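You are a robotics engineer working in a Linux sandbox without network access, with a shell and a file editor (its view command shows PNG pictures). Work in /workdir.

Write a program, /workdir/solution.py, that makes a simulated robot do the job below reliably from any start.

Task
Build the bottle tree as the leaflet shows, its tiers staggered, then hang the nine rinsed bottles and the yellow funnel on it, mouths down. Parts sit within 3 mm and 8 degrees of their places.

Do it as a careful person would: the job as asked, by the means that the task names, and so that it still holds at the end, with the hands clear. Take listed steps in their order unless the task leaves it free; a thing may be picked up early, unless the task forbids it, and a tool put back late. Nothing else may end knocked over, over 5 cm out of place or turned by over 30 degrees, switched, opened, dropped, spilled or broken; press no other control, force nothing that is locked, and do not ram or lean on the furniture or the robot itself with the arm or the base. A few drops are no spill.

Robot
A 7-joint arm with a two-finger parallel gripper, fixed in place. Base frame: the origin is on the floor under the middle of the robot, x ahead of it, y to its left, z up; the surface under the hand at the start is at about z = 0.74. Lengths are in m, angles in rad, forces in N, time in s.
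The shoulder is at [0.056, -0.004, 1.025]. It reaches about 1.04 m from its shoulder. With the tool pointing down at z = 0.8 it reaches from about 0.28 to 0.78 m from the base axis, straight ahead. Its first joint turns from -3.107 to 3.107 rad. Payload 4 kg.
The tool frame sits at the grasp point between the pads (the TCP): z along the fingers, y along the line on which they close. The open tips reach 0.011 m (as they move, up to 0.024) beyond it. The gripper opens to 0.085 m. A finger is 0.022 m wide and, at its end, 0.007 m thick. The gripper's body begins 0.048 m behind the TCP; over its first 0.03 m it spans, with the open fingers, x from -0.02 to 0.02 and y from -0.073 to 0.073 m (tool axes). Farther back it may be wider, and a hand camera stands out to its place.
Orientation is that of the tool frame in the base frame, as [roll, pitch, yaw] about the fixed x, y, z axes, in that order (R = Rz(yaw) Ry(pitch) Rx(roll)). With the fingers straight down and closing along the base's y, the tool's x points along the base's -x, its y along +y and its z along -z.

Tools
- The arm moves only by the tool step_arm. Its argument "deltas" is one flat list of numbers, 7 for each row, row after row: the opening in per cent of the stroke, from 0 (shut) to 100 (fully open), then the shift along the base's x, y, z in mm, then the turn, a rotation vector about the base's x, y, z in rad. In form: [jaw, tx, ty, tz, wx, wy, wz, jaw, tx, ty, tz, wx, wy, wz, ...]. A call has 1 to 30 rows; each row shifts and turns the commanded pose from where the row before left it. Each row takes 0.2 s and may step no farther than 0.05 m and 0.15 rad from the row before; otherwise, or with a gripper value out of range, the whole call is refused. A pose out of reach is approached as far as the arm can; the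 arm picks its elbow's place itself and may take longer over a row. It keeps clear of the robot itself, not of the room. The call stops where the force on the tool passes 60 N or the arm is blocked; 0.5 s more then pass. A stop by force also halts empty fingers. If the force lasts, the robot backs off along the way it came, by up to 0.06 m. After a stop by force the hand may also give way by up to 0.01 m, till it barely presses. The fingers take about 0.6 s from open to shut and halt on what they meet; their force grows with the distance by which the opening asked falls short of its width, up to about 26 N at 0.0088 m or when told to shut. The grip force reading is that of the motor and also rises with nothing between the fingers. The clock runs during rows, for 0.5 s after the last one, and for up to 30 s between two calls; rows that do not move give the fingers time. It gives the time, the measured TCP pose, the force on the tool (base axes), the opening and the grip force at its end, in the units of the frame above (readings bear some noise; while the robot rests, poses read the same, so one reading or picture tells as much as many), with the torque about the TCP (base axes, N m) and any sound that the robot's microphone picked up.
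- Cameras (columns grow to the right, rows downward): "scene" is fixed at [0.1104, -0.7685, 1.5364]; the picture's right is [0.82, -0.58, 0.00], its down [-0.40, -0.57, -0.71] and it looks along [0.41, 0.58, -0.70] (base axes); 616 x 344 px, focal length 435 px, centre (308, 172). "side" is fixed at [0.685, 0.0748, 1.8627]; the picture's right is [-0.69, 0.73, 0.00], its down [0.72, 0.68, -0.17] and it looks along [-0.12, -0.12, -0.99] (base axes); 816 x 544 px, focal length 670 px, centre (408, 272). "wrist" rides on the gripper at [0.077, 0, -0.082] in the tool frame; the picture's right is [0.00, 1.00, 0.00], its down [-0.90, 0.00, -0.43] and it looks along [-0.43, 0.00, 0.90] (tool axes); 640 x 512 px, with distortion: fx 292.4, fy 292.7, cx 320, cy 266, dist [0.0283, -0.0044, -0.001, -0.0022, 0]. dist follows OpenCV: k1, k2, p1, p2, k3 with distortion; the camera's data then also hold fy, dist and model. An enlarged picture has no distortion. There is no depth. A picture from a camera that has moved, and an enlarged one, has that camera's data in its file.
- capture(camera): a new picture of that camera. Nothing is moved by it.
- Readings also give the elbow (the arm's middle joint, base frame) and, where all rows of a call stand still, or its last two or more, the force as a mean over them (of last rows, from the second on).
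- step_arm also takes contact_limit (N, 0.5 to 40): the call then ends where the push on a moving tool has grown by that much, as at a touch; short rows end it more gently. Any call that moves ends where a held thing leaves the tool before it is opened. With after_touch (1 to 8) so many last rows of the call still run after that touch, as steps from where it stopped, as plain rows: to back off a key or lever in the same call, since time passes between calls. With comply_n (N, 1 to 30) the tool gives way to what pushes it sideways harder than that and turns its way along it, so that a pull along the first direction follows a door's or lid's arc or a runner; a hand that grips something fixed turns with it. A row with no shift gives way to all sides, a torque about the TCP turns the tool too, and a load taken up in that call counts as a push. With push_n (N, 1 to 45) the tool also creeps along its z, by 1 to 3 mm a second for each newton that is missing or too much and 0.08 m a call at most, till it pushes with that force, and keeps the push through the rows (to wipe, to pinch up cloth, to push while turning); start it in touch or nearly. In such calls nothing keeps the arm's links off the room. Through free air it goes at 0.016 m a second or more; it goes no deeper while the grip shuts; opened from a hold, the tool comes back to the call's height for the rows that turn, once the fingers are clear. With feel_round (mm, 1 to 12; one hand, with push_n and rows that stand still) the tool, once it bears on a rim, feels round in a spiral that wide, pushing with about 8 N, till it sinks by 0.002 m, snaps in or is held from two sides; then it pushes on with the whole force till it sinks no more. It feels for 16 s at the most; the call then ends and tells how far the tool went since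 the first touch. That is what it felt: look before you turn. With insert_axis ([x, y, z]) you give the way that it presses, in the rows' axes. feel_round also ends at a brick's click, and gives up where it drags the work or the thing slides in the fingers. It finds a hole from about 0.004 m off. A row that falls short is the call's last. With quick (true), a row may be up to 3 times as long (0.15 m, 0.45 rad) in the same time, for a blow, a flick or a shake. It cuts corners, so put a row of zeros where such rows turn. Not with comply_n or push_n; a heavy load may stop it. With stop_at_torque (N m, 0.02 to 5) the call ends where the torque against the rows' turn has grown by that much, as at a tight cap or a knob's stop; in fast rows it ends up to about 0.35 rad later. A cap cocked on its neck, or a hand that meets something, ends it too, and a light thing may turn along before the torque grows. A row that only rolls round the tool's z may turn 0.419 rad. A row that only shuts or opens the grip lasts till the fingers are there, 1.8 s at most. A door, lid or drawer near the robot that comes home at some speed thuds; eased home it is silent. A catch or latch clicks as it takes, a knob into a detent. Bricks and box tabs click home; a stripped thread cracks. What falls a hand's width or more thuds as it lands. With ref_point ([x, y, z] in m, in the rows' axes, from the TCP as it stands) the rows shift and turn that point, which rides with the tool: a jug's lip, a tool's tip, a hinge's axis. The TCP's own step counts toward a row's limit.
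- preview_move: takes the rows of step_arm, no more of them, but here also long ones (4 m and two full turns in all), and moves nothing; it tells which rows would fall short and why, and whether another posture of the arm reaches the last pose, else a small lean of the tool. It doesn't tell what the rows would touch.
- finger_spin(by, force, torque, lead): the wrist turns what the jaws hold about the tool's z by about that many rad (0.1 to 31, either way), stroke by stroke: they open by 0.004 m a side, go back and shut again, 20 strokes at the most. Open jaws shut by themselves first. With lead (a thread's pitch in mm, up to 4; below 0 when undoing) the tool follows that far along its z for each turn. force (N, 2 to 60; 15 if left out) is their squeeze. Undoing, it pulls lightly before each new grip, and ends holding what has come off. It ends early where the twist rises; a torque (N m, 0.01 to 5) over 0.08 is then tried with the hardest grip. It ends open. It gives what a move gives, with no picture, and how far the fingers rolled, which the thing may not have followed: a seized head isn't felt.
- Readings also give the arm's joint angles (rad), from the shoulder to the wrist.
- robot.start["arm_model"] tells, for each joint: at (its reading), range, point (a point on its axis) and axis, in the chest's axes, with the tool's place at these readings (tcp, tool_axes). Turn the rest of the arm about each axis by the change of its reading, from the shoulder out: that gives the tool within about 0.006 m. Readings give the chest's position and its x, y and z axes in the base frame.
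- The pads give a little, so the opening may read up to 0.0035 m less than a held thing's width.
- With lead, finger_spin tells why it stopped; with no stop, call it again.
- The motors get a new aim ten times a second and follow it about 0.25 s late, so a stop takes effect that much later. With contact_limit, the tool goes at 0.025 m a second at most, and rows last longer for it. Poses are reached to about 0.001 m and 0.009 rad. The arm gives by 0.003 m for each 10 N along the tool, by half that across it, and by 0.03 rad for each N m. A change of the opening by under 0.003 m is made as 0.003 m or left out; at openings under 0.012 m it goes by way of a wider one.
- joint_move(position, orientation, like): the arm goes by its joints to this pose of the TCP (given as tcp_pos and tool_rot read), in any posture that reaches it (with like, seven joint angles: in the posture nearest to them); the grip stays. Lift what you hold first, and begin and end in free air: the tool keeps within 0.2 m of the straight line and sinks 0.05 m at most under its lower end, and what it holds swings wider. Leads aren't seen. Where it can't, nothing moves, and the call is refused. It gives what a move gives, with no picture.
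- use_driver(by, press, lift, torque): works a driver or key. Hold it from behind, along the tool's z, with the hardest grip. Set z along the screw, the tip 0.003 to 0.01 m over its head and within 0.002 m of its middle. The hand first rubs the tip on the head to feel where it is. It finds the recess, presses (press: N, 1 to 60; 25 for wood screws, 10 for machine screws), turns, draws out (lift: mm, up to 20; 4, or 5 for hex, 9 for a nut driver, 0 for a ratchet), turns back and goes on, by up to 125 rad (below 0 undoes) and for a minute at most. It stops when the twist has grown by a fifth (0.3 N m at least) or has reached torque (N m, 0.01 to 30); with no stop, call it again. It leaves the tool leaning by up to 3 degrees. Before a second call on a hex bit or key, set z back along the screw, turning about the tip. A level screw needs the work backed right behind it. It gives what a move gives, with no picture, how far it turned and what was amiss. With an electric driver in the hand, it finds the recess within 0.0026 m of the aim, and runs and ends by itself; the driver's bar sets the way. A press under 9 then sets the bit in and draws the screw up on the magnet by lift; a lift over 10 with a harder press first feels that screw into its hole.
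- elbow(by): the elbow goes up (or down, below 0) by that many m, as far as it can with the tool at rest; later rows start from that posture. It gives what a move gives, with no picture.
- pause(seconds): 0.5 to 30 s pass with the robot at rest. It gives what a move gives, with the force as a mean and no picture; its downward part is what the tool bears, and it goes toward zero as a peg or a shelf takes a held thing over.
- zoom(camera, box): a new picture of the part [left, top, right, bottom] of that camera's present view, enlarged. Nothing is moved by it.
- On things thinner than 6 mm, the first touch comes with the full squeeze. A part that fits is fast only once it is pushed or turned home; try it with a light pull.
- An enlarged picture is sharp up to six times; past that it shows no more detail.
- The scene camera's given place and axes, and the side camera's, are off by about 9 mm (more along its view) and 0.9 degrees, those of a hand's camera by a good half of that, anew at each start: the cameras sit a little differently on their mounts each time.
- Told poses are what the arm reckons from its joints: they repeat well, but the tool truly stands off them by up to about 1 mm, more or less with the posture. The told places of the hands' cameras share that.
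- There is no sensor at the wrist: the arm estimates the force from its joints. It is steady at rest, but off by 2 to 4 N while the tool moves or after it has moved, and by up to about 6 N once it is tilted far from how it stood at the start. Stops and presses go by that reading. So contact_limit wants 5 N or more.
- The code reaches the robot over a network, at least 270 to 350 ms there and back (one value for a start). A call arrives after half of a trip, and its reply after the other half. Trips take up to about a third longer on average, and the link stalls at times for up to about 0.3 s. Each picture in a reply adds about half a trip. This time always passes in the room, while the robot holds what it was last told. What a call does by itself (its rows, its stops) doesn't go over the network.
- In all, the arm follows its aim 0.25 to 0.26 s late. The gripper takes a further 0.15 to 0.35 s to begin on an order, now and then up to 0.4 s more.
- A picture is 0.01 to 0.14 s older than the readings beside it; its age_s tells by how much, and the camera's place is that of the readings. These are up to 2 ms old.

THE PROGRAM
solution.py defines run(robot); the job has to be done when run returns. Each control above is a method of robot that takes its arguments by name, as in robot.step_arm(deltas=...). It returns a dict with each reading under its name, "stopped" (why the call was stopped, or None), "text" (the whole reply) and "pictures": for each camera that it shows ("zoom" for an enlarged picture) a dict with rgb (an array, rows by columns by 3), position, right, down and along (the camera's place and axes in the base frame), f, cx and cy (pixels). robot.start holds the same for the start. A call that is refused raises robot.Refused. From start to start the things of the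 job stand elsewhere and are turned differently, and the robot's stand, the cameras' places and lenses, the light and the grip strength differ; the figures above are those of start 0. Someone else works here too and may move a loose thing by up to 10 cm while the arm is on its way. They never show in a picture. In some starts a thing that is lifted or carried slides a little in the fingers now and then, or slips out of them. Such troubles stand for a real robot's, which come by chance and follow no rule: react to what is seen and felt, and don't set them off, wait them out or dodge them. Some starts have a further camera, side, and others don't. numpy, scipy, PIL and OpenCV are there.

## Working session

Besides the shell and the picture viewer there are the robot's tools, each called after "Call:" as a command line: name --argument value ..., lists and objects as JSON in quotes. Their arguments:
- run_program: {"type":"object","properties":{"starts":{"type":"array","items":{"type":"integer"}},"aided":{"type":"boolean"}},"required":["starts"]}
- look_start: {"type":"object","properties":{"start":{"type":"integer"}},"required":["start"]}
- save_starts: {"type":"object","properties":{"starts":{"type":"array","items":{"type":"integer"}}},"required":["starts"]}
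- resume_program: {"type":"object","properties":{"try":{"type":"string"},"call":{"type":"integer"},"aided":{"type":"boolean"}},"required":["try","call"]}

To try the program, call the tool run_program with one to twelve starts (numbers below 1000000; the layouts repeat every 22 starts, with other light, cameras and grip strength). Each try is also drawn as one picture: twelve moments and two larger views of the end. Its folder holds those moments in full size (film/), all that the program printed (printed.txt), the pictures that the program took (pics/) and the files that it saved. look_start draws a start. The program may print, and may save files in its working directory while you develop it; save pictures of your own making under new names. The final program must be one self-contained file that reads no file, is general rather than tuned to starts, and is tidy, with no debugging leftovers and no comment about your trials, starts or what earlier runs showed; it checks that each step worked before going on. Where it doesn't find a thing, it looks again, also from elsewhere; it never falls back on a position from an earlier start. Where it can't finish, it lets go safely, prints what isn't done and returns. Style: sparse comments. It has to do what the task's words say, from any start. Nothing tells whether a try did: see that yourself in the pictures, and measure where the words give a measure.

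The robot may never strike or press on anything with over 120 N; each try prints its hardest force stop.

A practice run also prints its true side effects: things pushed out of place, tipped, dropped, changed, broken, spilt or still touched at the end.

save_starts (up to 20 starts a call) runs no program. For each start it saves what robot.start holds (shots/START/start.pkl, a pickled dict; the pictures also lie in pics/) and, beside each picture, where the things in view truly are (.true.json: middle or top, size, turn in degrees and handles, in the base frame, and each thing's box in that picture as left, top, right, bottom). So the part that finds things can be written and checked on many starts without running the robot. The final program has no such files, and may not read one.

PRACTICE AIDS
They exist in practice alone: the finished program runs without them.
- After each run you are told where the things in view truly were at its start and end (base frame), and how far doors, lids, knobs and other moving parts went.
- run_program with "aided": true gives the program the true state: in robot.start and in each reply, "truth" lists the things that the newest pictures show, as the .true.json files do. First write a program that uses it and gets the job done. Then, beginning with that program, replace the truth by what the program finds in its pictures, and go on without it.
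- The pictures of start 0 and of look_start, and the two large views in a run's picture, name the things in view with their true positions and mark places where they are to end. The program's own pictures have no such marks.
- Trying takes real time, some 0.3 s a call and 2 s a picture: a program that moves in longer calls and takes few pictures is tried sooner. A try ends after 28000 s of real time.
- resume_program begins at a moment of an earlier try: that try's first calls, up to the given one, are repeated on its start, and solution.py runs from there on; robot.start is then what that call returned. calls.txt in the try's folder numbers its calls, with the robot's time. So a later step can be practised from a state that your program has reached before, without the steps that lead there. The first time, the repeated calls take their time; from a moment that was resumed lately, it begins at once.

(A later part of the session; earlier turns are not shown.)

```bash
cd /workdir && wc -l src/*.py && cat src/10_base.py && cat src/30_arm.py
```

```text
  348 src/10_base.py
  461 src/20_vision.py
  159 src/30_arm.py
   22 src/40_plan.py
  510 src/50_job.py
 1500 total
"""Builds the bottle tree and hangs the bottles and the funnel on it."""
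from functools import cached_property
from itertools import product

import cv2
import numpy as np
from scipy import ndimage
from scipy.spatial.distance import cdist
from scipy.spatial.transform import Rotation

UP = np.array([0.0, 0.0, 1.0])
FLAT = np.eye(3)[:2]
DEG = np.pi / 180


class Trouble(Exception):
    """A step did not work out."""


def unit(v):
    v = np.asarray(v, float)
    return v / (np.linalg.norm(v, axis=-1, keepdims=True) + 1e-12)


def norm(v):
    return np.linalg.norm(v, axis=-1)


def level(angle):
    return np.array([np.cos(angle), np.sin(angle), 0.0])


def heading(v):
    return np.arctan2(v[1], v[0])


def slant(v):
    return np.arctan2(norm(v[..., :2]), v[..., 2])


def wrap(a, period=2 * np.pi):
    return (a + period / 2) % period - period / 2


def pose(t=(0, 0, 0), w=(0, 0, 0)):
    T = np.eye(4)
    T[:3, :3] = cv2.Rodrigues(np.asarray(w, float))[0]
    T[:3, 3] = t
    return T


def frame(t, z, x):
    """The pose at t with this z axis and its x axis nearest to x."""
    z = unit(z)
    y = unit(np.cross(z, x))
    T = np.eye(4)
    T[:3] = np.column_stack([np.cross(y, z), y, z, t])
    return T


def turn_of(R):
    return Rotation.from_matrix(R[..., :3, :3]).as_rotvec()


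def inv(T):
    return np.linalg.inv(T)


def apply(T, X):
    return X @ np.swapaxes(T[..., :3, :3], -1, -2) + T[..., None, :3, 3]


def shifted(T, d):
    T = T.copy()
    T[..., :3, 3] += d
    return T


def backed(T, distance):
    return shifted(T, -distance * T[..., :3, 2])


def about(point, w):
    """The turn by w about a point."""
    return pose(point, w) @ pose(-point)


def spins(angles):
    return np.array([pose(w=UP * a * DEG) for a in angles])


def gap(A, B):
    """Shift and turn, in base axes, that lead from pose A to pose B."""
    return B[..., :3, 3] - A[..., :3, 3], turn_of(B[..., :3, :3] @ np.swapaxes(A[..., :3, :3], -1, -2))


def between(A, B, step=0.03, turn=0.1):
    d, w = gap(A, B)
    n = max(1, int(np.ceil(max(norm(d) / step, norm(w) / turn))))
    path = np.array([pose(w=w * k / n) @ A for k in range(1, n + 1)])
    path[:, :3, 3] = A[:3, 3] + np.arange(1, n + 1)[:, None] / n * d
    return path


# ---------------------------------------------------------------- the parts

ROUND, HEX, CLEAR = range(3)


def lathe(profile, form=ROUND, T=np.eye(4)):
    """Frusta from (height, radius) pairs in mm. A hexagon's radius is taken to its flats."""
    P = np.array(profile, float) / 1000
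    return [(T, a[0], b[0], a[1], b[1], form) for a, b in zip(P, P[1:]) if b[0] > a[0]]


def hoops(*circles):
    return [(np.eye(4), z / 1000, z / 1000, r / 1000, r / 1000, ROUND) for z, r in circles]


def prism(height):
    return lathe([(0, 18), (height, 18)], HEX)


def post(z):
    return lathe([(z, 10), (z + 11, 10), (z + 16, 7.2)], HEX)


def placed(model, T):
    return [(T @ f[0],) + f[1:] for f in model]


PEGS = [pose(w=UP * 120 * DEG * k) @ pose(0.0003 * UP, [0, 45 * DEG, 0]) for k in range(3)]
PEG = [(20, 6.6), (46, 6.6), (46, 13.8), (49, 13.8), (49, 8.5), (63.4, 8.5), (98.7, 3.1)]
COLLAR, PEG_LENGTH, SAG = 0.049, 0.05, 6 * DEG
RIM = hoops((22, 116))
MODEL = {
    "dish": lathe([(4, 30), (18, 23)]) + post(18) + RIM,
    "spacer": prism(24) + post(24),
    "tier": prism(47) + post(47) + [f for T in PEGS for f in lathe(PEG, ROUND, T)],
    "spike": prism(24) + lathe([(24, 8), (43, 8), (43, 13.4), (46, 13.4), (46, 4.25), (65.5, 4.25), (76, 2.1)]),
    "funnel": lathe([(0, 35), (8, 35), (43, 8), (72.5, 7.2)]),
    "bottle": lathe([(0, 12.1), (18, 12.1), (26.5, 18.8), (106, 18.8)], CLEAR)
    + hoops((-0.2, 11.8), (14, 14.8), (107.2, 18.3)),
}
COLOUR = {"dish": "red", "tier": "red", "spacer": "pale", "spike": "pale", "funnel": "yellow"}
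SEAT = {"dish": 0.018, "spacer": 0.024, "tier": 0.047, "spike": 0.011}
MIDDLE = {"dish": 0.02, "spacer": 0.017, "tier": 0.032, "spike": 0.025, "funnel": 0.022, "bottle": 0.054}
SYMMETRY = {"spacer": 60, "tier": 120, "spike": 60, "funnel": 20, "bottle": 10}
LYING = {"spacer": (90, 124), "tier": (68, 180), "spike": (90, 102), "funnel": (113,)}
GRIP_WIDTH = {"spacer": 0.02, "tier": 0.02, "spike": 0.036, "funnel": 0.0155, "bottle": 0.038}
GRIP_HEIGHT = {"spacer": 0.0258, "tier": 0.0488, "spike": 0.009, "funnel": 0.05}
TABLE, MAT, BOTTLE_RADIUS = 0.74, 0.004, 0.019
LEAFLET, LEAFLET_LEAN = np.array([0.3, 0.43, 0.008]), 30 * DEG


def ring(z, r, form=ROUND, n=24):
    a = (np.arange(6) + 0.5) * 60 * DEG if form == HEX else np.arange(n) * 2 * np.pi / n
    r = r / np.cos(30 * DEG) if form == HEX else r
    return np.column_stack([r * np.cos(a), r * np.sin(a), np.full(len(a), z)])


def corners(model):
    """For each piece of a model, points round both its ends."""
    return [apply(T, np.vstack([ring(z0, r0, form), ring(z1, r1, form)])) for T, z0, z1, r0, r1, form in model]


def spheres_at(X, r):
    return np.column_stack([X, np.broadcast_to(r, len(X))])


def beads(model):
    """Spheres (x, y, z, r) that stand in for a model in clearance checks."""
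    out = []
    for T, z0, z1, r0, r1, form in model:
        r0, r1 = (r * (1.12 if form == HEX else 1) for r in (r0, r1))
        inset = min(0.5 * (z1 - z0), 0.6 * min(r0, r1))
        n = int((z1 - z0 - 2 * inset) / (1.2 * min(r0, r1)) + 1.7)
        for z in np.linspace(z0 + inset, z1 - inset, n * (z1 > z0)):
            r = np.interp(z, [z0, z1], [r0, r1])
            flat = r > 1.5 * (z1 - z0)
            out.append(spheres_at(apply(T, ring(z, 0.7 * r, n=8) if flat else z * UP[None]), 0.3 * r if flat else r))
    return np.vstack(out)


BEADS = {kind: beads(model) for kind, model in MODEL.items()}
BEADS["dish"] = np.vstack([BEADS["dish"], spheres_at(ring(0.013, 0.11, n=56), 0.01)])


def carried(T, spheres):
    X = apply(T, spheres[:, :3])
    return np.concatenate([X, np.broadcast_to(spheres[:, 3:], X.shape[:-1] + (1,))], -1)


class Part:
    def __init__(self, kind, T, doubt=0.0):
        self.kind, self.T, self.doubt = kind, T, doubt

    @property
    def model(self):
        return placed(MODEL[self.kind], self.T)

    @property
    def beads(self):
        return carried(self.T, BEADS[self.kind])

    @property
    def middle(self):
        return self.T[:3, 3] + MIDDLE[self.kind] * self.T[:3, 2]

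    def off(self, T):
        """How far the part would move at most in going to this pose."""
        X = BEADS[self.kind][:, :3]
        return norm(apply(T, X) - apply(self.T, X)).max()


def shape(parts):
    return [f for p in parts for f in p.model]


def tipped(kind, angle):
    """The pose of a part that lies on a level top, tipped by so many degrees, its middle over the origin."""
    T = pose(w=[0, -angle * DEG, 0]) @ pose(-MIDDLE[kind] * UP)
    return shifted(T, -apply(T, np.vstack(corners(MODEL[kind])))[:, 2].min() * UP)


# ---------------------------------------------------------------- the arm's shape and joints

def tip_reach(width):
    return np.sqrt(0.057 ** 2 - (width / 2 - 0.0052) ** 2) - 0.0325


def hand_beads(width):
    tip, y = tip_reach(width), width / 2
    out = [[0, 0, z, 0.04] for z in (-0.12, -0.155, -0.19, -0.225, -0.26)]
    out += [[0.081, 0, -0.1, 0.021], [0.055, 0, -0.113, 0.014], [-0.042, 0, -0.092, 0.02],
            [-0.042, 0, -0.114, 0.02], [0.055, 0, -0.148, 0.025]]
    for s in (1, -1):
        out += [[x, s * (y + 0.006), tip - z, 0.007] for x in (-0.005, 0.005) for z in (0.014, 0.028)]
        out += [[x, s * (y + 0.0035), tip - 0.003, 0.0045] for x in (-0.008, 0, 0.008)]
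        out += [[0, s * (y + 0.013), tip - 0.052, 0.019], [0, s * (0.036 + 0.5 * y), tip - 0.094, 0.019],
                [0, s * (0.024 + 0.75 * y), tip - 0.073, 0.018],
                [0, s * 0.017, -0.072, 0.026], [0.055, s * 0.029, -0.148, 0.025]]
    return np.array(out)


class Joints:
    """Kinematics of the arm; all methods take stacks of postures or poses."""

    def __init__(self, start):
        model = start["arm_model"]
        chest = np.eye(4)
        chest[:3] = np.column_stack([*start["chest axes"], start["chest position"]])
        self.at = np.array(model["at"])
        self.low, self.high = np.array(model["range"]).T
        self.point = apply(chest, np.array(model["point"]))
        self.axis = unit(np.array(model["axis"]) @ chest[:3, :3].T)
        self.cross = np.cross(np.eye(3), self.axis[:, None])
        self.tool = chest @ frame(model["tcp"], model["tool_axes"][2], model["tool_axes"][0])
        self.shoulder = self.point[1]

    def forward(self, q):
        """Tool poses, and a point on each joint's axis with that axis."""
        a = (q - self.at)[..., None, None]
        R = np.eye(3) + np.sin(a) * self.cross + (1 - np.cos(a)) * (self.cross @ self.cross)
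        link = np.zeros(q.shape + (4, 4))
        link[..., :3, :3], link[..., 3, 3] = R, 1
        link[..., :3, 3] = self.point - (R @ self.point[..., None])[..., 0]
        for k in range(1, 7):
            link[..., k, :, :] = link[..., k - 1, :, :] @ link[..., k, :, :]
        R = link[..., :3, :3]
        points = (R @ self.point[..., None])[..., 0] + link[..., :3, 3]
        return link[..., 6, :, :] @ self.tool, points, (R @ self.axis[..., None])[..., 0]

    def step(self, q, goal):
        """The least change of the joints toward the goal, and how far off they were."""
        T, points, axes = self.forward(q)
        d, w = gap(T, goal)
        e = np.concatenate([d, 0.3 * w], -1)
        J = np.concatenate([np.cross(axes, T[..., None, :3, 3] - points), 0.3 * axes], -1)
        dq = (J @ np.linalg.solve(np.swapaxes(J, -1, -2) @ J + 1e-4 * np.eye(6), e[..., None]))[..., 0]
        return q + dq / np.maximum(1, np.abs(dq).max(-1, keepdims=True) / 0.5), norm(e)

    def track(self, q, goal, rounds=3):
        for _ in range(rounds):
            q, error = self.step(q, goal)
        return q, error

    def solve(self, goal, swivel=0.0):
        """Postures with the elbow up, or swung aside, and how far each is from its limits."""
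        upper, fore = norm(self.point[3] - self.point[1]), norm(self.point[5] - self.point[3])
        u = goal[:, :3, 3] - goal[:, :3, 2] * norm(self.tool[:3, 3] - self.point[5]) - self.shoulder
        span = np.minimum(norm(u), upper + fore - 1e-3)[:, None]
        u = unit(u)
        side = unit(np.cross(UP, u))
        along = (span ** 2 + upper ** 2 - fore ** 2) / (2 * span)
        out = np.cos(swivel) * np.cross(u, side) + np.sin(swivel) * side
        elbow = along * u + np.sqrt(np.maximum(upper ** 2 - along ** 2, 0)) * out
        sign = np.where((elbow * u)[:, :2].sum(1) < 0, -1, 1)
        q1 = np.arctan2(sign * elbow[:, 1], sign * elbow[:, 0])
        q2 = sign * np.arccos(np.clip(elbow[:, 2] / upper, -1, 1))
        R = Rotation.from_euler("ZY", np.column_stack([q1, q2]))
        f = R.inv().apply(unit(span * u - elbow))
        q3, q4 = np.arctan2(f[:, 1], f[:, 0]), np.arccos(np.clip(f[:, 2], -1, 1))
        R = R * Rotation.from_euler("ZY", np.column_stack([q3, q4]))
        W = np.swapaxes(R.as_matrix(), 1, 2) @ goal[:, :3, :3]
        q5, q6 = np.arctan2(W[:, 1, 2], W[:, 0, 2]), np.arccos(np.clip(W[:, 2, 2], -1, 1))
        q7 = np.arctan2(-W[:, 2, 1], W[:, 2, 0])
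        q, error = self.track(np.column_stack([q1, q2, -q3, q4, -q5, q6, -q7]), goal, 4)
        q[:, 6] = wrap(q[:, 6])
        return q, np.where(error < 1e-3, self.slack(q), -1)

    def slack(self, q):
        """Angle left to the nearest joint limit, the stretched elbow and the straight wrist included."""
        room = np.minimum(q - self.low, self.high - q).min(-1)
        return np.minimum(room, np.minimum(q[..., 3] - 0.15, q[..., 5] - 0.1))

    def beads(self, q):
        points = self.forward(q)[1]
        shoulder, elbow, wrist = (points[..., k, None, :] for k in (1, 3, 5))
        s = np.linspace(0, 1, 5)[:, None]
        X = np.concatenate([elbow + s * (wrist - elbow), shoulder + s[2:4] * (elbow - shoulder)], -2)
        r = np.broadcast_to([0.075, 0.06, 0.05, 0.055, 0.068, 0.055, 0.065], X.shape[:-1])
        return np.concatenate([X, r[..., None]], -1)


class Room:
    """What the arm has to keep clear of: all below a height, spheres and the leaflet."""

    def __init__(self, floor, spheres=(), leaflet=None):
        self.floor, self.leaflet = floor, leaflet
        self.spheres = np.vstack([[0, 0, -9, 0], *spheres])

    def clearance(self, S):
        X, r = S[..., :3], S[..., 3]
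        points, spheres = X.reshape(-1, 3), self.spheres
        nearest = [(cdist(points[k:k + 2000], spheres[:, :3]) - spheres[:, 3]).min(1) for k in range(0, len(points), 2000)]
        d = np.minimum(np.concatenate(nearest).reshape(r.shape), X[..., 2] - self.floor)
        if self.leaflet is not None:
            Y = (X - self.leaflet[:3, 3]) @ self.leaflet[:3, :3]
            Y[..., 2] = np.maximum(Y[..., 2], 0)
            d = np.minimum(d, norm(np.maximum(np.abs(Y) - LEAFLET / 2, 0)) - 0.004)
        return (d - r).min(-1)


def leaflet_pose(foot, back):
    """The leaflet's middle, x up its face and z out of it, from the middle of its foot and the way it leans."""
    x = np.cos(LEAFLET_LEAN) * UP + np.sin(LEAFLET_LEAN) * back
    return frame(foot + x * LEAFLET[0] / 2, np.sin(LEAFLET_LEAN) * UP - np.cos(LEAFLET_LEAN) * back, x)


# ---------------------------------------------------------------- moving

CAMERA = frame([0.077, 0, -0.082], [-0.4306, 0, 0.9026], [0, 1, 0])


def tool_pose(reading):
    return pose(reading["tcp_pos"], Rotation.from_euler("xyz", reading["tool_rot"]).as_rotvec())


def aimed(target, distance, ray, side, ahead=15 * DEG):
    """The tool pose whose camera sees the target along the ray, ahead of the fingers."""
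    T = frame([0, 0, 0], ray, side) @ pose(w=[0, 25.5 * DEG - ahead, 0])
    return shifted(T, target - distance * unit(ray) - T[:3, :3] @ CAMERA[:3, 3])


class Arm:
    def __init__(self, robot):
        self.robot, self.joints = robot, Joints(robot.start)
        self.lens = robot.start["pictures"]["wrist"]
        self.mount, self.cloth, self.jaw = np.zeros(6), None, 100.0
        self.load = np.zeros((0, 4))
        self.random = np.random.default_rng(0)
        self.note(robot.start)
        self.aim = self.T

    def note(self, reading):
        self.T, self.q = tool_pose(reading), np.array(reading["joint angles"])
        self.width, self.force = reading["width"], np.array(reading["ft_force"])
        self.stopped, self.text = reading["stopped"], reading["text"]

    def run(self, path, **options):
        """Sends the tool through these poses, one a row. False if the call was stopped."""
        for k in range(0, len(path), 30):
            poses = np.array([self.aim, *path[k:k + 30]])
            d, w = gap(poses[:-1], poses[1:])
            rows = np.column_stack([np.full(len(d), self.jaw), 1000 * d, w])
            self.note(self.robot.step_arm(deltas=rows.ravel().tolist(), **options))
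            d, w = gap(self.T, poses[-1])
            short = norm(d) > 0.004 or norm(w) > 0.03
            self.aim = self.T if self.stopped or short else poses[-1]
            if short and not self.stopped: say("SHORT", d, w, self.q, self.text[:400])
            if self.stopped or short:
                return False
        return True

    def line(self, goal, step=0.02, **options):
        return self.run(between(self.aim, goal, step), **options)

    def set_jaw(self, width):
        self.jaw = float(np.clip(width / 0.085 * 100, 0, 100))
        self.run([self.aim] * 2)

    def snap(self, target=None, radius=None):
        """A picture from the hand: all of its view, or the part round a target."""
        h, w = self.lens["rgb"].shape[:2]
        box = [0, 0, w, h]
        if target is not None:
            Y = apply(inv(self.T @ CAMERA @ pose(self.mount[:3], self.mount[3:])), target[None])[0]
            k = self.lens["f"] / max(Y[2], 0.03)
            half = np.array([w / h, 1]) * np.clip(radius * k * norm(Y) / max(Y[2], 0.03), h / 12, h / 2)
            at = np.clip(Y[:2] * k + [self.lens["cx"], self.lens["cy"]], half, [w, h] - half)
            box = [int(v) for v in (*(at - half), *(at + half))]
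        picture = self.robot.zoom(camera="wrist", box=box)["pictures"]["zoom"]
        hand = hand_beads(self.width)
        return View(picture, self.mount, carried(self.T, hand[hand[:, 2] > -0.09]), self.cloth)

    def clearance(self, room, T, q, width=None, load=None):
        hand = hand_beads(max(self.width, self.jaw * 0.00085) if width is None else width)
        hand = np.vstack([hand, self.load if load is None else load])
        return np.minimum(room.clearance(carried(T, hand)), room.clearance(self.joints.beads(q)) - 0.015)

    def follow(self, path):
        """The postures in which the arm would pass these poses, or None."""
        q, out = self.q, []
        for T in path:
            q, error = self.joints.track(q, T)
            if error > 0.002 or self.joints.slack(q) < min(0.03, self.joints.slack(self.q) - 0.02):
                return None
            out.append(q)
        return np.array(out)

    def route(self, corners):
        """Postures along straight joint moves, a row apart, slower at both ends."""
        Q = np.vstack([np.linspace(a, b, 24, endpoint=False) for a, b in zip(corners, corners[1:])] + [corners[-1]])
        T = self.joints.forward(Q)[0]
        d, w = gap(T[:-1], T[1:])
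        rows = np.max([norm(d) / 0.04, norm(w) / 0.12, np.abs(np.diff(Q, axis=0)).max(1) / 0.14], 0)
        rows = np.r_[0, np.cumsum(rows + 1e-6)]
        pace = np.ones(int(rows[-1]) + 3)
        pace[[1, -2]], pace[[0, -1]] = 0.75, 0.35
        at = np.cumsum(pace) / pace.sum() * rows[-1]
        return np.column_stack([np.interp(at, rows, column) for column in Q.T])

    def travel(self, goal, room, swivel=0.0, margin=0.035):
        """Goes to a pose through free air."""
        for _ in range(3):
            end, slack = self.joints.solve(goal[None], swivel)
            if slack[0] < 0:
                raise Trouble("a pose is out of reach")
            Q = self.find_route(end[0], room, margin)
            path = self.joints.forward(Q)[0]
            path[-1] = goal
            path = np.vstack([between(a, b, 0.048, 0.145) for a, b in zip([self.aim, *path], path)])
            postures = self.follow(path)
            if postures is not None and np.abs(postures[-1] - end[0]).max() < 0.8 \
                    and room.clearance(self.joints.beads(postures)).min() > 0.015:
                if self.run(path):
                    return
            else:
                self.by_joints(Q)
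                if self.line(goal):
                    return
            if self.stopped:
                raise Trouble(self.stopped)
        raise Trouble("the arm did not get there")

    def by_joints(self, Q):
        for q in Q[::-1][::8][::-1]:
            T = self.joints.forward(q)[0]
            try:
                self.note(self.robot.joint_move(position=T[:3, 3].tolist(), like=q.tolist(),
                                                orientation=Rotation.from_matrix(T[:3, :3]).as_euler("xyz").tolist()))
            except self.robot.Refused:
                continue
            self.aim = self.T if self.stopped else T
            if self.stopped:
                raise Trouble(self.stopped)

    def find_route(self, end, room, margin):
        ends = np.array([self.q, end])
        T_ends = self.joints.forward(ends)[0]
        tight = self.clearance(room, T_ends, ends) - 0.004
        best = None
        for k in range(90):
            corners = [self.q, end]
            if k:
                lift = 0.04 * min(k, 6) * (np.ones(2) if k <= 6 else self.random.uniform(0, 1.2, 2))
                sway = (k > 6) * self.random.normal(0, 0.05, (2, 3)) * [1, 1, 0]
                back = (k > 6) * self.random.uniform(0, 0.1, (2, 1)) * T_ends[:, :3, 2]
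                inward = unit(T_ends[:, :3, 3] * [1, 1, 0]) * lift[:, None] * (0.25 if k <= 6 else self.random.uniform(0, 0.8))
                via = self.joints.track(ends, shifted(T_ends, lift[:, None] * UP + sway - back - inward), 6)[0]
                via = np.clip(via, self.joints.low + 0.1, self.joints.high - 0.1)
                via[:, 3] = np.maximum(via[:, 3], 0.3)
                corners = [self.q, *via[[[0, 1], [0], [1]][0 if k <= 6 else k % 3]], end]
            Q = self.route(corners)
            T = self.joints.forward(Q)[0]
            away = norm(T[:, None, :3, 3] - T_ends[:, :3, 3])
            need = np.minimum(margin, (tight + 0.15 * away).min(1))
            lack = max(0, (need - self.clearance(room, T, Q)).max())
            cost = len(Q) + 3000 * lack + 20 * (lack > 0)
            if best is None or cost < best[0]:
                best = cost, lack, Q
            if best[1] == 0 and (k <= 6 or k > 25):
                break
        if best[1] > 0.6 * margin:
            raise Trouble("there is no clear way")
        return best[2]
```

```bash
cd /workdir && cat src/20_vision.py
```

```text
# ---------------------------------------------------------------- seeing

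def channels(rgb, cooler=1.0):
    r, g, b = np.moveaxis(cv2.GaussianBlur(rgb, (0, 0), 0.8).astype(np.float32) + 4, -1, 0)
    return r / cooler, g, b * cooler


def blueness(rgb):
    """The blue table cloth's ratio of blue to red, which tells the camera's colour cast."""
    r, g, b = channels(rgb)
    return float(np.percentile(b / r * (g > 50), 88))


class View:
    """A picture without distortion, with its camera's pose corrected by the mount's error."""

    def __init__(self, picture, mount=np.zeros(6), hand=None, cloth=None):
        self.rgb, self.f = picture["rgb"], picture["f"]
        self.middle = np.array([picture["cx"], picture["cy"]])
        self.told = frame(picture["position"], picture["along"], picture["right"])
        self.hand = np.zeros((0, 4)) if hand is None else hand
        self.cloth = cloth or blueness(self.rgb)
        self.tone = cv2.GaussianBlur(20 * np.sqrt(self.rgb.astype(np.float32) + 10), (0, 0), 1.0)
        self.correct(mount)

    def correct(self, mount):
        T = self.told @ pose(mount[:3], mount[3:])
        self.eye, self.R = T[:3, 3], T[:3, :3]

    def pixel(self, X):
        Y = (X - self.eye) @ self.R
        return Y[..., :2] / np.maximum(Y[..., 2:], 1e-3) * self.f + self.middle

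    def on_level(self, uv, z):
        d = np.concatenate([(uv - self.middle) / self.f, np.ones(np.shape(uv)[:-1] + (1,))], -1) @ self.R.T
        return self.eye + d * (z - self.eye[2]) / np.minimum(d[..., 2:], -1e-3)

    def scale(self, point):
        """Pixels to a metre at this point."""
        return self.f / max((point - self.eye) @ self.R[:, 2], 0.02)

    def frames(self, uv):
        return (uv > 3).all(-1) & (uv < np.array(self.rgb.shape[1::-1]) - 4).all(-1)

    def shows(self, X):
        ok, ray = self.frames(self.pixel(X)), X - self.eye
        far, ray = norm(ray), unit(ray)
        for sphere in self.hand:
            c = sphere[:3] - self.eye
            s = ray @ c
            ok &= ~((s > 0) & (s < far + 0.004) & (c @ c - s * s < sphere[3] ** 2))
        return ok

    @cached_property
    def colours(self):
        r, g, b = channels(self.rgb, np.sqrt(1.42 / self.cloth))
        red = (r > 1.5 * g) & (r > 1.5 * b) & (g < 1.7 * b)
        yellow = ~red & (g > 1.6 * b) & (r > 1.9 * b)
        blue = (b > 1.11 * r) & (g > 25)
        return {"red": red, "yellow": yellow, "blue": blue, "pale": ~(red | yellow | blue) & (g > 55)}

    @cached_property
    def steps(self):
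        """Steps in colour as vectors of twice their direction's angle, of length 1 where they are strong."""
        gy, gx = np.gradient(self.tone, axis=(0, 1))
        xx, yy, xy = (gx * gx).sum(-1), (gy * gy).sum(-1), (gx * gy).sum(-1)
        return np.dstack([yy - xx, -2 * xy]) / (xx + yy + 10)[..., None]

    @cached_property
    def glints(self):
        """The same for thin bright lines, which outline a clear bottle."""
        grey = cv2.GaussianBlur(self.tone.mean(-1), (0, 0), 0.6)
        xx, yy, xy = (cv2.Sobel(grey, -1, *order, ksize=3) / 4 for order in ((2, 0), (0, 2), (1, 1)))
        d = np.dstack([xx - yy, 2 * xy])
        strength = np.clip(norm(d) / 2 - (xx + yy) / 2, 0, norm(d))
        return (unit(d) * (strength / np.hypot(strength, 1.0))[..., None]).astype(np.float32)


def overhead(views, middle, reach, cell=0.0006):
    """Pictures taken from one point, joined into one that looks straight down."""
    eye, n = views[0].eye, int(reach / cell)
    picture = {"rgb": np.zeros((2 * n, 2 * n, 3), np.uint8), "position": eye, "along": -UP, "right": level(0),
               "f": (eye[2] - middle[2]) / cell, "cx": n + (eye[0] - middle[0]) / cell, "cy": n - (eye[1] - middle[1]) / cell}
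    X = View(picture).on_level(np.mgrid[:2 * n, :2 * n].T, middle[2])
    for view in views:
        uv = view.pixel(X)
        inside = view.frames(uv)
        picture["rgb"][inside] = sample(view.rgb, uv[inside])
    return View(picture, hand=views[0].hand, cloth=views[0].cloth)


def sample(image, uv):
    flat = uv.reshape(-1, 2).astype(np.float32)
    rows = np.resize(flat, (len(flat) // 1024 + 1, 1024, 2))
    out = cv2.remap(image, rows, None, cv2.INTER_LINEAR, borderMode=cv2.BORDER_REPLICATE)
    return out.reshape((-1,) + image.shape[2:])[:len(flat)].reshape(uv.shape[:-1] + image.shape[2:])


def disc(radius):
    return cv2.getStructuringElement(cv2.MORPH_ELLIPSE, (2 * int(radius) + 1,) * 2)


def opened(mask, radius):
    return cv2.morphologyEx(mask.astype(np.uint8), cv2.MORPH_OPEN, disc(radius)) > 0


def grown(mask, radius):
    return cv2.dilate(mask.astype(np.uint8), disc(radius)) > 0


def edges(model, eye, step=0.0015):
    """Points on the creases and outlines of a model, with their tangents."""
    points, tangents = [], []
    for T, z0, z1, r0, r1, form in model:
        lines = []
        if form == HEX:
            A, B = ring(z0, r0, HEX), ring(z1, r1, HEX)
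            lines = [*zip(A, np.roll(A, 1, 0)), *zip(B, np.roll(B, 1, 0)), *zip(A, B)]
        elif z1 > z0:
            e = (eye - T[:3, 3]) @ T[:3, :3]
            k = (r0 + (r1 - r0) * (e[2] - z0) / (z1 - z0)) / (norm(e[:2]) + 1e-9)
            for u in [level(heading(e) + s * np.arccos(k)) for s in (1, -1) if abs(k) < 1]:
                lines.append((r0 * u + z0 * UP, r1 * u + z1 * UP))
        for z, r in {(z0, r0), (z1, r1)} if form == ROUND else ():
            C = ring(z, r, n=int(np.clip(6.28 * r / step, 8, 160)))
            points.append(apply(T, C))
            tangents.append(np.cross(UP, C) / r @ T[:3, :3].T)
        for a, b in lines:
            n = max(1, int(norm(b - a) / step))
            points.append(apply(T, a + (b - a) * np.arange(1, n + 1)[:, None] / (n + 1)))
            tangents.append(np.tile(T[:3, :3] @ unit(b - a), (n, 1)))
    return np.vstack(points), np.vstack(tangents)


def hidden(model, X, eye):
    d, flats = unit(eye - X), ring(0, 1, n=6)[:3]
    s = np.r_[0.0007, 0.0014, np.arange(0.002, 0.02, 0.001), np.arange(0.02, 0.2, 0.0025)]
    out = np.zeros(len(X), bool)
    for T, z0, z1, r0, r1, form in model:
        if z1 > z0 and form != CLEAR:
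            o, e = (X - T[:3, 3]) @ T[:3, :3], d @ T[:3, :3]
            near = norm(np.cross(UP * (z0 + z1) / 2 - o, e)) < np.hypot(1.16 * max(r0, r1), (z1 - z0) / 2)
            k = np.flatnonzero(near & ~out)
            Y = o[k, None] + s[:, None] * e[k, None]
            rho, z = np.abs(Y @ flats.T).max(-1) if form == HEX else norm(Y[..., :2]), Y[..., 2]
            inside = (z > z0 - 1e-5) & (z < z1 + 1e-5) & (rho < r0 + (r1 - r0) * (z - z0) / (z1 - z0) - 1.5e-4)
            out[k] = inside.any(1)
    return out


def visible_edges(view, model, blockers=(), step=0.0015):
    X, tangent = edges(model, view.eye, step)
    ok = view.shows(X)
    ok[ok] = ~hidden([*model, *blockers], X[ok], view.eye)
    return X[ok], tangent[ok]


def painted(view, clouds):
    """The pixels within the outlines of these sets of points."""
    out = np.zeros(view.rgb.shape[:2], np.uint8)
    for X in clouds:
        if ((X - view.eye) @ view.R[:, 2]).min() > 0.005:
            uv = np.round(np.clip(view.pixel(X), -4000, 4000) * 8).astype(np.int32)
            cv2.fillConvexPoly(out, cv2.convexHull(uv), 1, shift=3)
    return out > 0


def silhouette(view, model):
    return painted(view, corners(model))


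def behind_hand(view):
    return painted(view, [apply(frame(s[:3], s[:3] - view.eye, view.R[:, 0]), ring(0, 1.08 * s[3])) for s in view.hand])


def nearest_edges(image, uv, n, reach):
    """How far along each normal the best step in colour lies, and its strength."""
    s = np.arange(-reach - 1, reach + 2.0)
    line, t = uv[:, None] + s[:, None] * n[:, None], n[:, None, ::-1] * [1, -1]
    profile = sum(sample(image, line + k * t) for k in (-3, -1.5, 0, 1.5, 3)) / 5
    g = norm(np.gradient(profile.reshape(len(uv), len(s), -1), axis=1))
    peak = (g[:, 1:-1] >= g[:, :-2]) & (g[:, 1:-1] >= g[:, 2:])
    i, k = np.arange(len(uv)), (np.sqrt(g[:, 1:-1]) * peak * np.exp(-0.7 * (s[1:-1] / reach) ** 2)).argmax(1) + 1
    a, b, c = g[i, k - 1], g[i, k], g[i, k + 1]
    return s[k] + np.clip(0.5 * (a - c) / np.minimum(a - 2 * b + c, -1e-6), -1, 1), b * peak[i, k - 1]


def refine(views, model, T, spread, reaches, axes=np.eye(3), height=0.0, blockers=(), mount=None, images=None):
    """Fits a model's pose to the edges in the views.

    spread tells how far it may shift along and turn about the axes, reaches how far (mm) edges are
    sought in each round. A given mount is fitted too, in place. Also gives the share of edges that fit.
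    """
    spread = np.r_[spread, np.repeat([0.006, 0.01], 3) * (mount is not None)] + 1e-7
    moved, share = np.r_[np.zeros(6), np.zeros(6) if mount is None else mount], 0.0
    for reach in reaches:
        pivot, J, offsets, weights, widths = T[:3, 3] + height * T[:3, 2], [], [], [], []
        for view, image in zip(views, images or [v.tone for v in views]):
            X, tangent = visible_edges(view, placed(model, T), blockers)
            if len(X) < 12:
                continue
            uv = view.pixel(X)
            n = unit(view.pixel(X + 1e-4 * tangent) - uv)[:, ::-1] * [1, -1]
            pixels = max(2, int(round(reach * 1e-3 * view.scale(X.mean(0)))))
            offset, strength = nearest_edges(image, uv, n, pixels)
            Y = (X - view.eye) @ view.R
            g = view.f / Y[:, 2:] * np.column_stack([n, -(n * Y[:, :2]).sum(1) / Y[:, 2]])
            G = g @ view.R.T
            J.append(np.hstack([G @ axes, np.cross(X - pivot, G) @ axes, -g, -np.cross(Y, g)]))
            offsets.append(offset)
            weights.append(np.clip((strength - 1) / 4, 0, 1))
            widths.append(np.full(len(X), max(0.7, pixels / 4)))
        if not J:
            return T, 0.0
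        J, offsets, weights, widths = map(np.concatenate, (J, offsets, weights, widths))
        step = np.zeros(12)
        for _ in range(6):
            w = 0.1 * weights / (widths ** 2 + (J @ step - offsets) ** 2)
            step = np.linalg.solve(J.T @ (J * w[:, None]) + np.diag(spread ** -2), J.T @ (w * offsets) - moved / spread ** 2)
        moved += step
        T = shifted(about(pivot, axes @ step[3:6]) @ T, axes @ step[:3])
        if mount is not None:
            mount[:] = moved[6:]
            for view in views:
                view.correct(mount)
        share = ((weights > 0.25) & (np.abs(J @ step - offsets) < 1.5)).mean()
    return T, share


def seek(view, field, model, T, pivot, shifts, turns, blur, blockers=()):
    """Tries a model at all these shifts and turns; gives the pose whose edges line up best, and how well."""
    X, tangent = visible_edges(view, placed(model, T), blockers, 0.002)
    if len(X) < 12:
        return T, 0.0
    field, best = cv2.GaussianBlur(field, (0, 0), max(0.5, blur * view.scale(pivot))), (T, -1.0)
    for w in turns:
        move = about(pivot, w)
        Y = apply(move, X)
        t = unit(view.pixel(Y + 1e-4 * tangent @ move[:3, :3].T) - view.pixel(Y))
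        wanted = np.column_stack([t[:, 0] ** 2 - t[:, 1] ** 2, 2 * t[:, 0] * t[:, 1]])
        scores = (sample(field, view.pixel(Y + shifts[:, None])) * wanted).sum(-1).mean(-1)
        if scores.max() > best[1]:
            best = shifted(move @ T, shifts[scores.argmax()]), scores.max()
    return best


def lattice(reach, step, *directions):
    """All sums of steps along these directions, up to the reach."""
    n = round(reach / step)
    return np.array(list(product(range(-n, n + 1), repeat=len(directions)))) * step @ np.array(directions)


def both(first, second):
    return (first + second[:, None]).reshape(-1, 3)


def filled(view, part, blockers=()):
    """The share of a part's outline that is filled with its colour."""
    body = silhouette(view, part.model) & ~behind_hand(view) & ~silhouette(view, blockers)
    return view.colours[COLOUR[part.kind]][body].mean() if body.any() else 0.0


def fit_standing(view, part, reach, blockers=()):
    """The pose of a part that may have shifted and turned a little on its support, and how well it fits."""
    model = MODEL[part.kind]
    turns = lattice(0.15 * (part.kind != "funnel" or part.T[2, 2] < 0.9), 0.05, UP)
    T, _ = seek(view, view.steps, model, part.T, part.middle, lattice(reach, 0.001, *FLAT), turns, 0.0007, blockers)
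    T, share = refine([view], model, T, [0.003, 0.003, 0, 0, 0, turns.max() / 2], [2, 1.5, 1, 1], blockers=blockers)
    return T, share * filled(view, Part(part.kind, T), blockers)


def fit_lying(view, bottle, along, aside):
    """The same for a bottle that lies on its side."""
    model, ahead = MODEL["bottle"], bottle.T[:3, 2]
    across, ray = unit(np.cross(UP, ahead)), unit(bottle.middle - view.eye)
    shifts = both(lattice(along, 0.001, ahead), lattice(aside, 0.001, across))
    T, _ = seek(view, view.glints, model, bottle.T, bottle.middle, shifts, lattice(10 * aside, 0.02, UP), 0.0006)
    shifts = both(lattice(0.0012, 0.0004, ahead, across), lattice(0.004, 0.002, ray))
    T, score = seek(view, view.glints, model, T, Part("bottle", T).middle, shifts, lattice(0.015, 0.0075, UP), 0.0003)
    return shifted(T, ray * (bottle.T[2, 3] - T[2, 3]) / ray[2]), score


def fit_held(view, part, tool):
    """The same for a part that may have slid between the fingers."""
    model, axes = MODEL[part.kind], tool[:3, :3]
    x, y, z = axes.T
    shifts = both(lattice(0.012, 0.001, x, z), lattice(0.0016, 0.0008, y))
    T, _ = seek(view, view.steps, model, part.T, part.middle, shifts, lattice(0.15, 0.03, y), 0.0005)
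    if part.kind != "bottle":
        return refine([view], model, T, [0.003, 0.001, 0.003, 0.01, 0.05, 0.01], [1.5, 1, 1], axes, MIDDLE[part.kind])
    # A clear bottle's distance is hard to see: a slide counts only if it fits clearly better than none.
    guesses = [(part.T, 1), (T, 1.17), *((about(part.middle, a * y) @ part.T, 1.06) for a in (-0.06, 0.06))]
    shifts = both(lattice(0.003, 0.0005, part.T[:3, 2]), lattice(0.0015, 0.0003, y))
    turns = lattice(0.02, 0.01, np.cross(y, part.T[:3, 2]))
    fits = [(seek(view, view.steps, model, T, part.middle, shifts, turns, 0.0002), handicap) for T, handicap in guesses]
    return max(fits, key=lambda f: f[0][1] / f[1])[0]


def fit_hung(view, bottle, peg, blockers):
    """The same for a bottle on a peg."""
    model, (x, y, z) = MODEL["bottle"], peg[:3, :3].T
    shifts, turns = lattice(0.012, 0.001, z) + 0.009 * z, lattice(0.075, 0.015, x, y)
    T, _ = seek(view, view.steps, model, bottle.T, bottle.T[:3, 3], shifts, turns, 0.0006, blockers)
    return seek(view, view.steps, model, T, T[:3, 3], lattice(0.0015, 0.0005, x, y, z), lattice(0.01, 0.01, x, y), 0.0004, blockers)


def colour_mask(view, colour, known):
    """The pixels of a colour that neither the hand nor the known parts account for."""
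    taken = silhouette(view, shape(p for p in known if COLOUR.get(p.kind) == colour))
    margin = 0.005 * view.scale(view.on_level(view.middle, TABLE)) + 1
    return view.colours[colour] & ~behind_hand(view) & ~grown(taken, min(margin, 12))


def patches(view, plan, known):
    """Colour and place of what may be parts that are not known yet."""
    X = view.on_level(np.mgrid[:view.rgb.shape[1], :view.rgb.shape[0]].T, TABLE + 0.015)
    free, scale = plan.covers(X) & ~behind_leaflet(view, plan.leaflet), view.f / (view.eye[2] - TABLE)
    found = []
    for colour in ("red", "yellow", "pale"):
        mask = colour_mask(view, colour, known) & free
        if colour == "pale":
            mask &= ~grown(opened(view.colours[colour], 0.04 * scale), 0.012 * scale)
        for _ in range(6):
            _, thick, _, at = cv2.minMaxLoc(cv2.distanceTransform(np.pad(mask, 1).astype(np.uint8), cv2.DIST_L2, 5)[1:-1, 1:-1])
            near = view.on_level(np.array(at, float), TABLE + 0.025) - 0.025 * UP
            if thick < 0.011 * view.scale(near):
                break
            mask &= cv2.circle(np.ones(mask.shape, np.uint8), at, int(2 * thick), 0, -1) > 0
            found.append((colour, near))
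    return found


def match(view, mask, part, reach):
    """Slides a part over the table till its silhouette best covers a mask; gives its pose and the score."""
    body, scale = silhouette(view, part.model), view.scale(part.middle)
    if body.sum() < 20:
        return part.T, 0.0
    rim = grown(body, max(2, 0.005 * scale)) & ~body
    x, y, w, h = cv2.boundingRect(rim.astype(np.uint8))
    template = (body / body.sum() - 0.6 * rim / max(1, rim.sum()))[y:y + h, x:x + w]
    m = int(reach * scale)
    area = np.pad(mask, m)[y:y + h + 2 * m, x:x + w + 2 * m].astype(np.float32)
    _, score, _, at = cv2.minMaxLoc(cv2.matchTemplate(area, template.astype(np.float32), cv2.TM_CCORR))
    return shifted(part.T, view.on_level(view.pixel(part.middle) + at - m, part.middle[2]) - part.middle), score


def identify(view, colour, near, known):
    """The part, upright or not, that best explains a patch of colour, and how well it does."""
    mask, best = colour_mask(view, colour, known), (None, 0.0)
    for upright in (True, False):
        for kind in [k for k in COLOUR if COLOUR[k] == colour and k != "dish"]:
            yaws = np.arange(0, SYMMETRY[kind], 8) if upright else np.arange(0, 360, 10)
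            for rest in [tipped(kind, angle) for angle in ((0,) if upright else LYING[kind])]:
                tries = [match(view, mask, Part(kind, shifted(S @ rest, near)), 0.035) for S in spins(yaws)]
                for T, _ in sorted(tries, key=lambda t: -t[1])[:4]:
                    T, share = refine([view], MODEL[kind], T, [0.01, 0.01, 0, 0, 0, 0.2], [4, 3, 2, 1], height=MIDDLE[kind])
                    score = share * match(view, mask, Part(kind, T), 0)[1]
                    if score > best[1]:
                        best = Part(kind, T), score
        if best[1] > 0.5:
            break
    return best


def lying_bottles(view, middle, reach):
    """The bottles that lie round a point in a view from overhead, with how clearly each is seen."""
    n, found = int(reach * 1000), []
    field = cv2.GaussianBlur(view.glints, (0, 0), 0.0004 * view.scale(middle))
    grid = np.mgrid[-n:n, -n:n].T / 1000
    for a in np.arange(0, 180, 3) * DEG:
        X = middle + grid @ np.array([level(a), level(a + 90 * DEG)])
        f = sample(field, view.pixel(X))

        def lines(turn, box, play):
            along = f @ level(-2 * (a + turn * DEG))[:2].astype(np.float32)
            return cv2.dilate(cv2.blur(np.maximum(2 * along - norm(f), 0), box), np.ones(play[::-1], np.uint8))

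        side, neck, base = lines(0, (70, 1), (1, 3)), lines(90, (15, 19), (3, 1)), lines(90, (3, 27), (11, 1))
        shoulder = {1: lines(40, (7, 7), (3, 3)), -1: lines(-40, (7, 7), (3, 3))}
        for way in (1, -1):
            pieces = [(side, 12, 19), (side, 12, -19), (neck, -45, 0), (base, 53, 0),
                      (shoulder[way], -32, 15), (shoulder[-way], -32, -15)]
            score = np.abs(np.prod([np.roll(image, (-y, -way * s), (0, 1)) for image, s, y in pieces], 0)) ** (1 / 6)
            peaks = (score > 0.06) & (score == cv2.dilate(score, np.ones((21, 21), np.uint8)))
            found += [(value, x, way * level(a)) for value, x in zip(score[peaks], X[peaks])]
    tried, kept = [], []
    for value, x, axis in sorted(found, key=lambda f: -f[0]):
        if len(tried) < 30 and all(norm(x - p.middle) > 0.008 or axis @ p.T[:3, 2] < 0.9 for p, _ in tried):
            T, score = fit_lying(view, Part("bottle", frame(x - MIDDLE["bottle"] * axis, axis, UP)), 0.004, 0.004)
            tried.append((Part("bottle", T), np.sqrt(value * max(0, score))))
    for part, score in sorted(tried, key=lambda f: -f[1]):
        if not any(overlap(part, other) for other, _ in kept):
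            kept.append((part, score))
    return kept


def overlap(a, b):
    return (cdist(a.beads[:, :3], b.beads[:, :3]) - a.beads[:, 3:] - b.beads[:, 3]).min() < -0.004


def behind_leaflet(view, leaflet):
    corners = lattice(1, 1, *np.diag(LEAFLET / 2 + 0.01))
    return painted(view, [] if leaflet is None else [apply(leaflet, corners)])


class Plan:
    """Colours of the table top as seen from above, put together from several views."""
    CELL, CORNER = 0.0025, np.array([-0.3, -1.1])

    def __init__(self, views, z, leaflet=None):
        self.leaflet = leaflet
        self.X = np.insert(np.moveaxis(np.mgrid[:620, :880], 0, -1) * self.CELL + self.CORNER, 2, z, -1)
        steepest = np.zeros(self.X.shape[:2])
        self.masks = {name: steepest > 0 for name in views[0].colours}
        for view in views:
            uv = view.pixel(self.X)
            free = np.pad(~(behind_hand(view) | behind_leaflet(view, leaflet))[2:-2, 2:-2], 2).astype(np.float32)
            steep = unit(view.eye - self.X)[..., 2] * (sample(free, uv) > 0.99)
            better = steep > steepest
            steepest[better] = steep[better]
            for name, mask in view.colours.items():
                self.masks[name][better] = sample(mask.astype(np.float32), uv)[better] > 0.5
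        labels, _ = ndimage.label(opened(self.masks["blue"], 2))
        sizes = np.bincount(labels.ravel()) * self.CELL ** 2
        cloth = cv2.findNonZero(((sizes[labels] > 0.02) & (labels > 0)).astype(np.uint8))
        if cloth is None:
            raise Trouble("the table is not to be seen")
        self.top = cv2.fillConvexPoly(np.zeros(labels.shape, np.uint8), cv2.convexHull(cloth), 1) > 0

    def covers(self, X):
        cell = np.clip((X[..., :2] - self.CORNER) / self.CELL, 0, np.array(self.top.shape) - 1).astype(int)
        return self.top[cell[..., 0], cell[..., 1]]

    def largest(self, colour, thinnest, least):
        """The middle of the largest patch of a colour on the table, or None."""
        labels, n = ndimage.label(opened(self.masks[colour] & self.top, thinnest / 2 / self.CELL))
        sizes = np.bincount(labels.ravel())[1:] * self.CELL ** 2
        return self.X[labels == sizes.argmax() + 1].mean(0) if n and sizes.max() > least ** 2 else None

    def find_leaflet(self, dish):
        """The leaflet's pose from its foot: the nearest long pale edge behind the dish."""
        pale = opened(ndimage.binary_fill_holes(self.masks["pale"]), 4)
        P = self.X[pale & grown(self.masks["blue"], 2)] - dish
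        best = None
        for a in heading(dish) + np.arange(-50, 50, 0.5) * DEG:
            depth, across = P @ level(a), P @ level(a + 90 * DEG)
            counts = np.histogram(depth[np.abs(across) < 0.35], np.arange(0.12, 0.37, 0.004))[0]
            counts = counts[1:] + counts[:-1]
            k = np.argmax(counts * np.linspace(1, 0.5, len(counts)))
            if best is None or counts[k] * (1 - 0.5 * k / len(counts)) > best[0]:
                at = 0.124 + 0.004 * k
                best = counts[k] * (1 - 0.5 * k / len(counts)), a, at, across[(np.abs(depth - at) < 0.005) & (np.abs(across) < 0.45)]
        _, a, depth, across = best
        if len(across) < 120:
            return None
        starts = np.arange(-0.45, 0.05, 0.005)[:, None]
        inside = ((across > starts) & (across < starts + LEAFLET[1])).sum(1)
        middle = starts[inside >= inside.max() - 2].mean() + LEAFLET[1] / 2
        return leaflet_pose(np.r_[dish[:2], self.X[0, 0, 2]] + depth * level(a) + middle * level(a + 90 * DEG), level(a))
```

```bash
cd /workdir && cat src/40_plan.py
```

```text
# ---------------------------------------------------------------- planning

def grips(kind):
    """Ways to hold a part: the tool's poses in its frame, and how little each is liked."""
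    width, out, costs = GRIP_WIDTH[kind], [], []
    if kind == "bottle":
        for roll, tilt, along in product((0, -10, 10, -20, 20), (55, 65, 80, 95), (0.064, 0.074, 0.086)):
            T = pose(UP * along, UP * roll * DEG) @ pose(w=[0, (180 + tilt) * DEG, 0]) @ pose(w=UP * np.pi)
            out.append(backed(T, tip_reach(width) - 0.009 + 0.00015 * abs(roll)))
            blind = tilt + 1250 * along > 185
            costs.append(((tilt - 55) / 35) ** 2 + abs(along - 0.074) * 4 + abs(roll) / 50 + blind)
        return np.array(out), np.array(costs)
    for yaw in np.arange(0, 360, 30):
        for tilt in (0, -15, 15, -30, 30, -45, 45, -60, 60, -75, 75):
            side = 0.011 if tilt >= 0 else -0.011
            corner = pose([side * (1 - abs(tilt) / 45), 0, GRIP_HEIGHT[kind]], [0, (180 + tilt) * DEG, 0])
            out.append(pose(w=UP * (yaw + 90) * DEG) @ corner @ pose([side, 0, -tip_reach(width)]))
            over_corners = kind != "funnel" and yaw % 60 > 0
            costs.append(abs(tilt) / 120 + 2.5 * over_corners + (abs(tilt) > 60))
    return np.array(out), np.array(costs)
```

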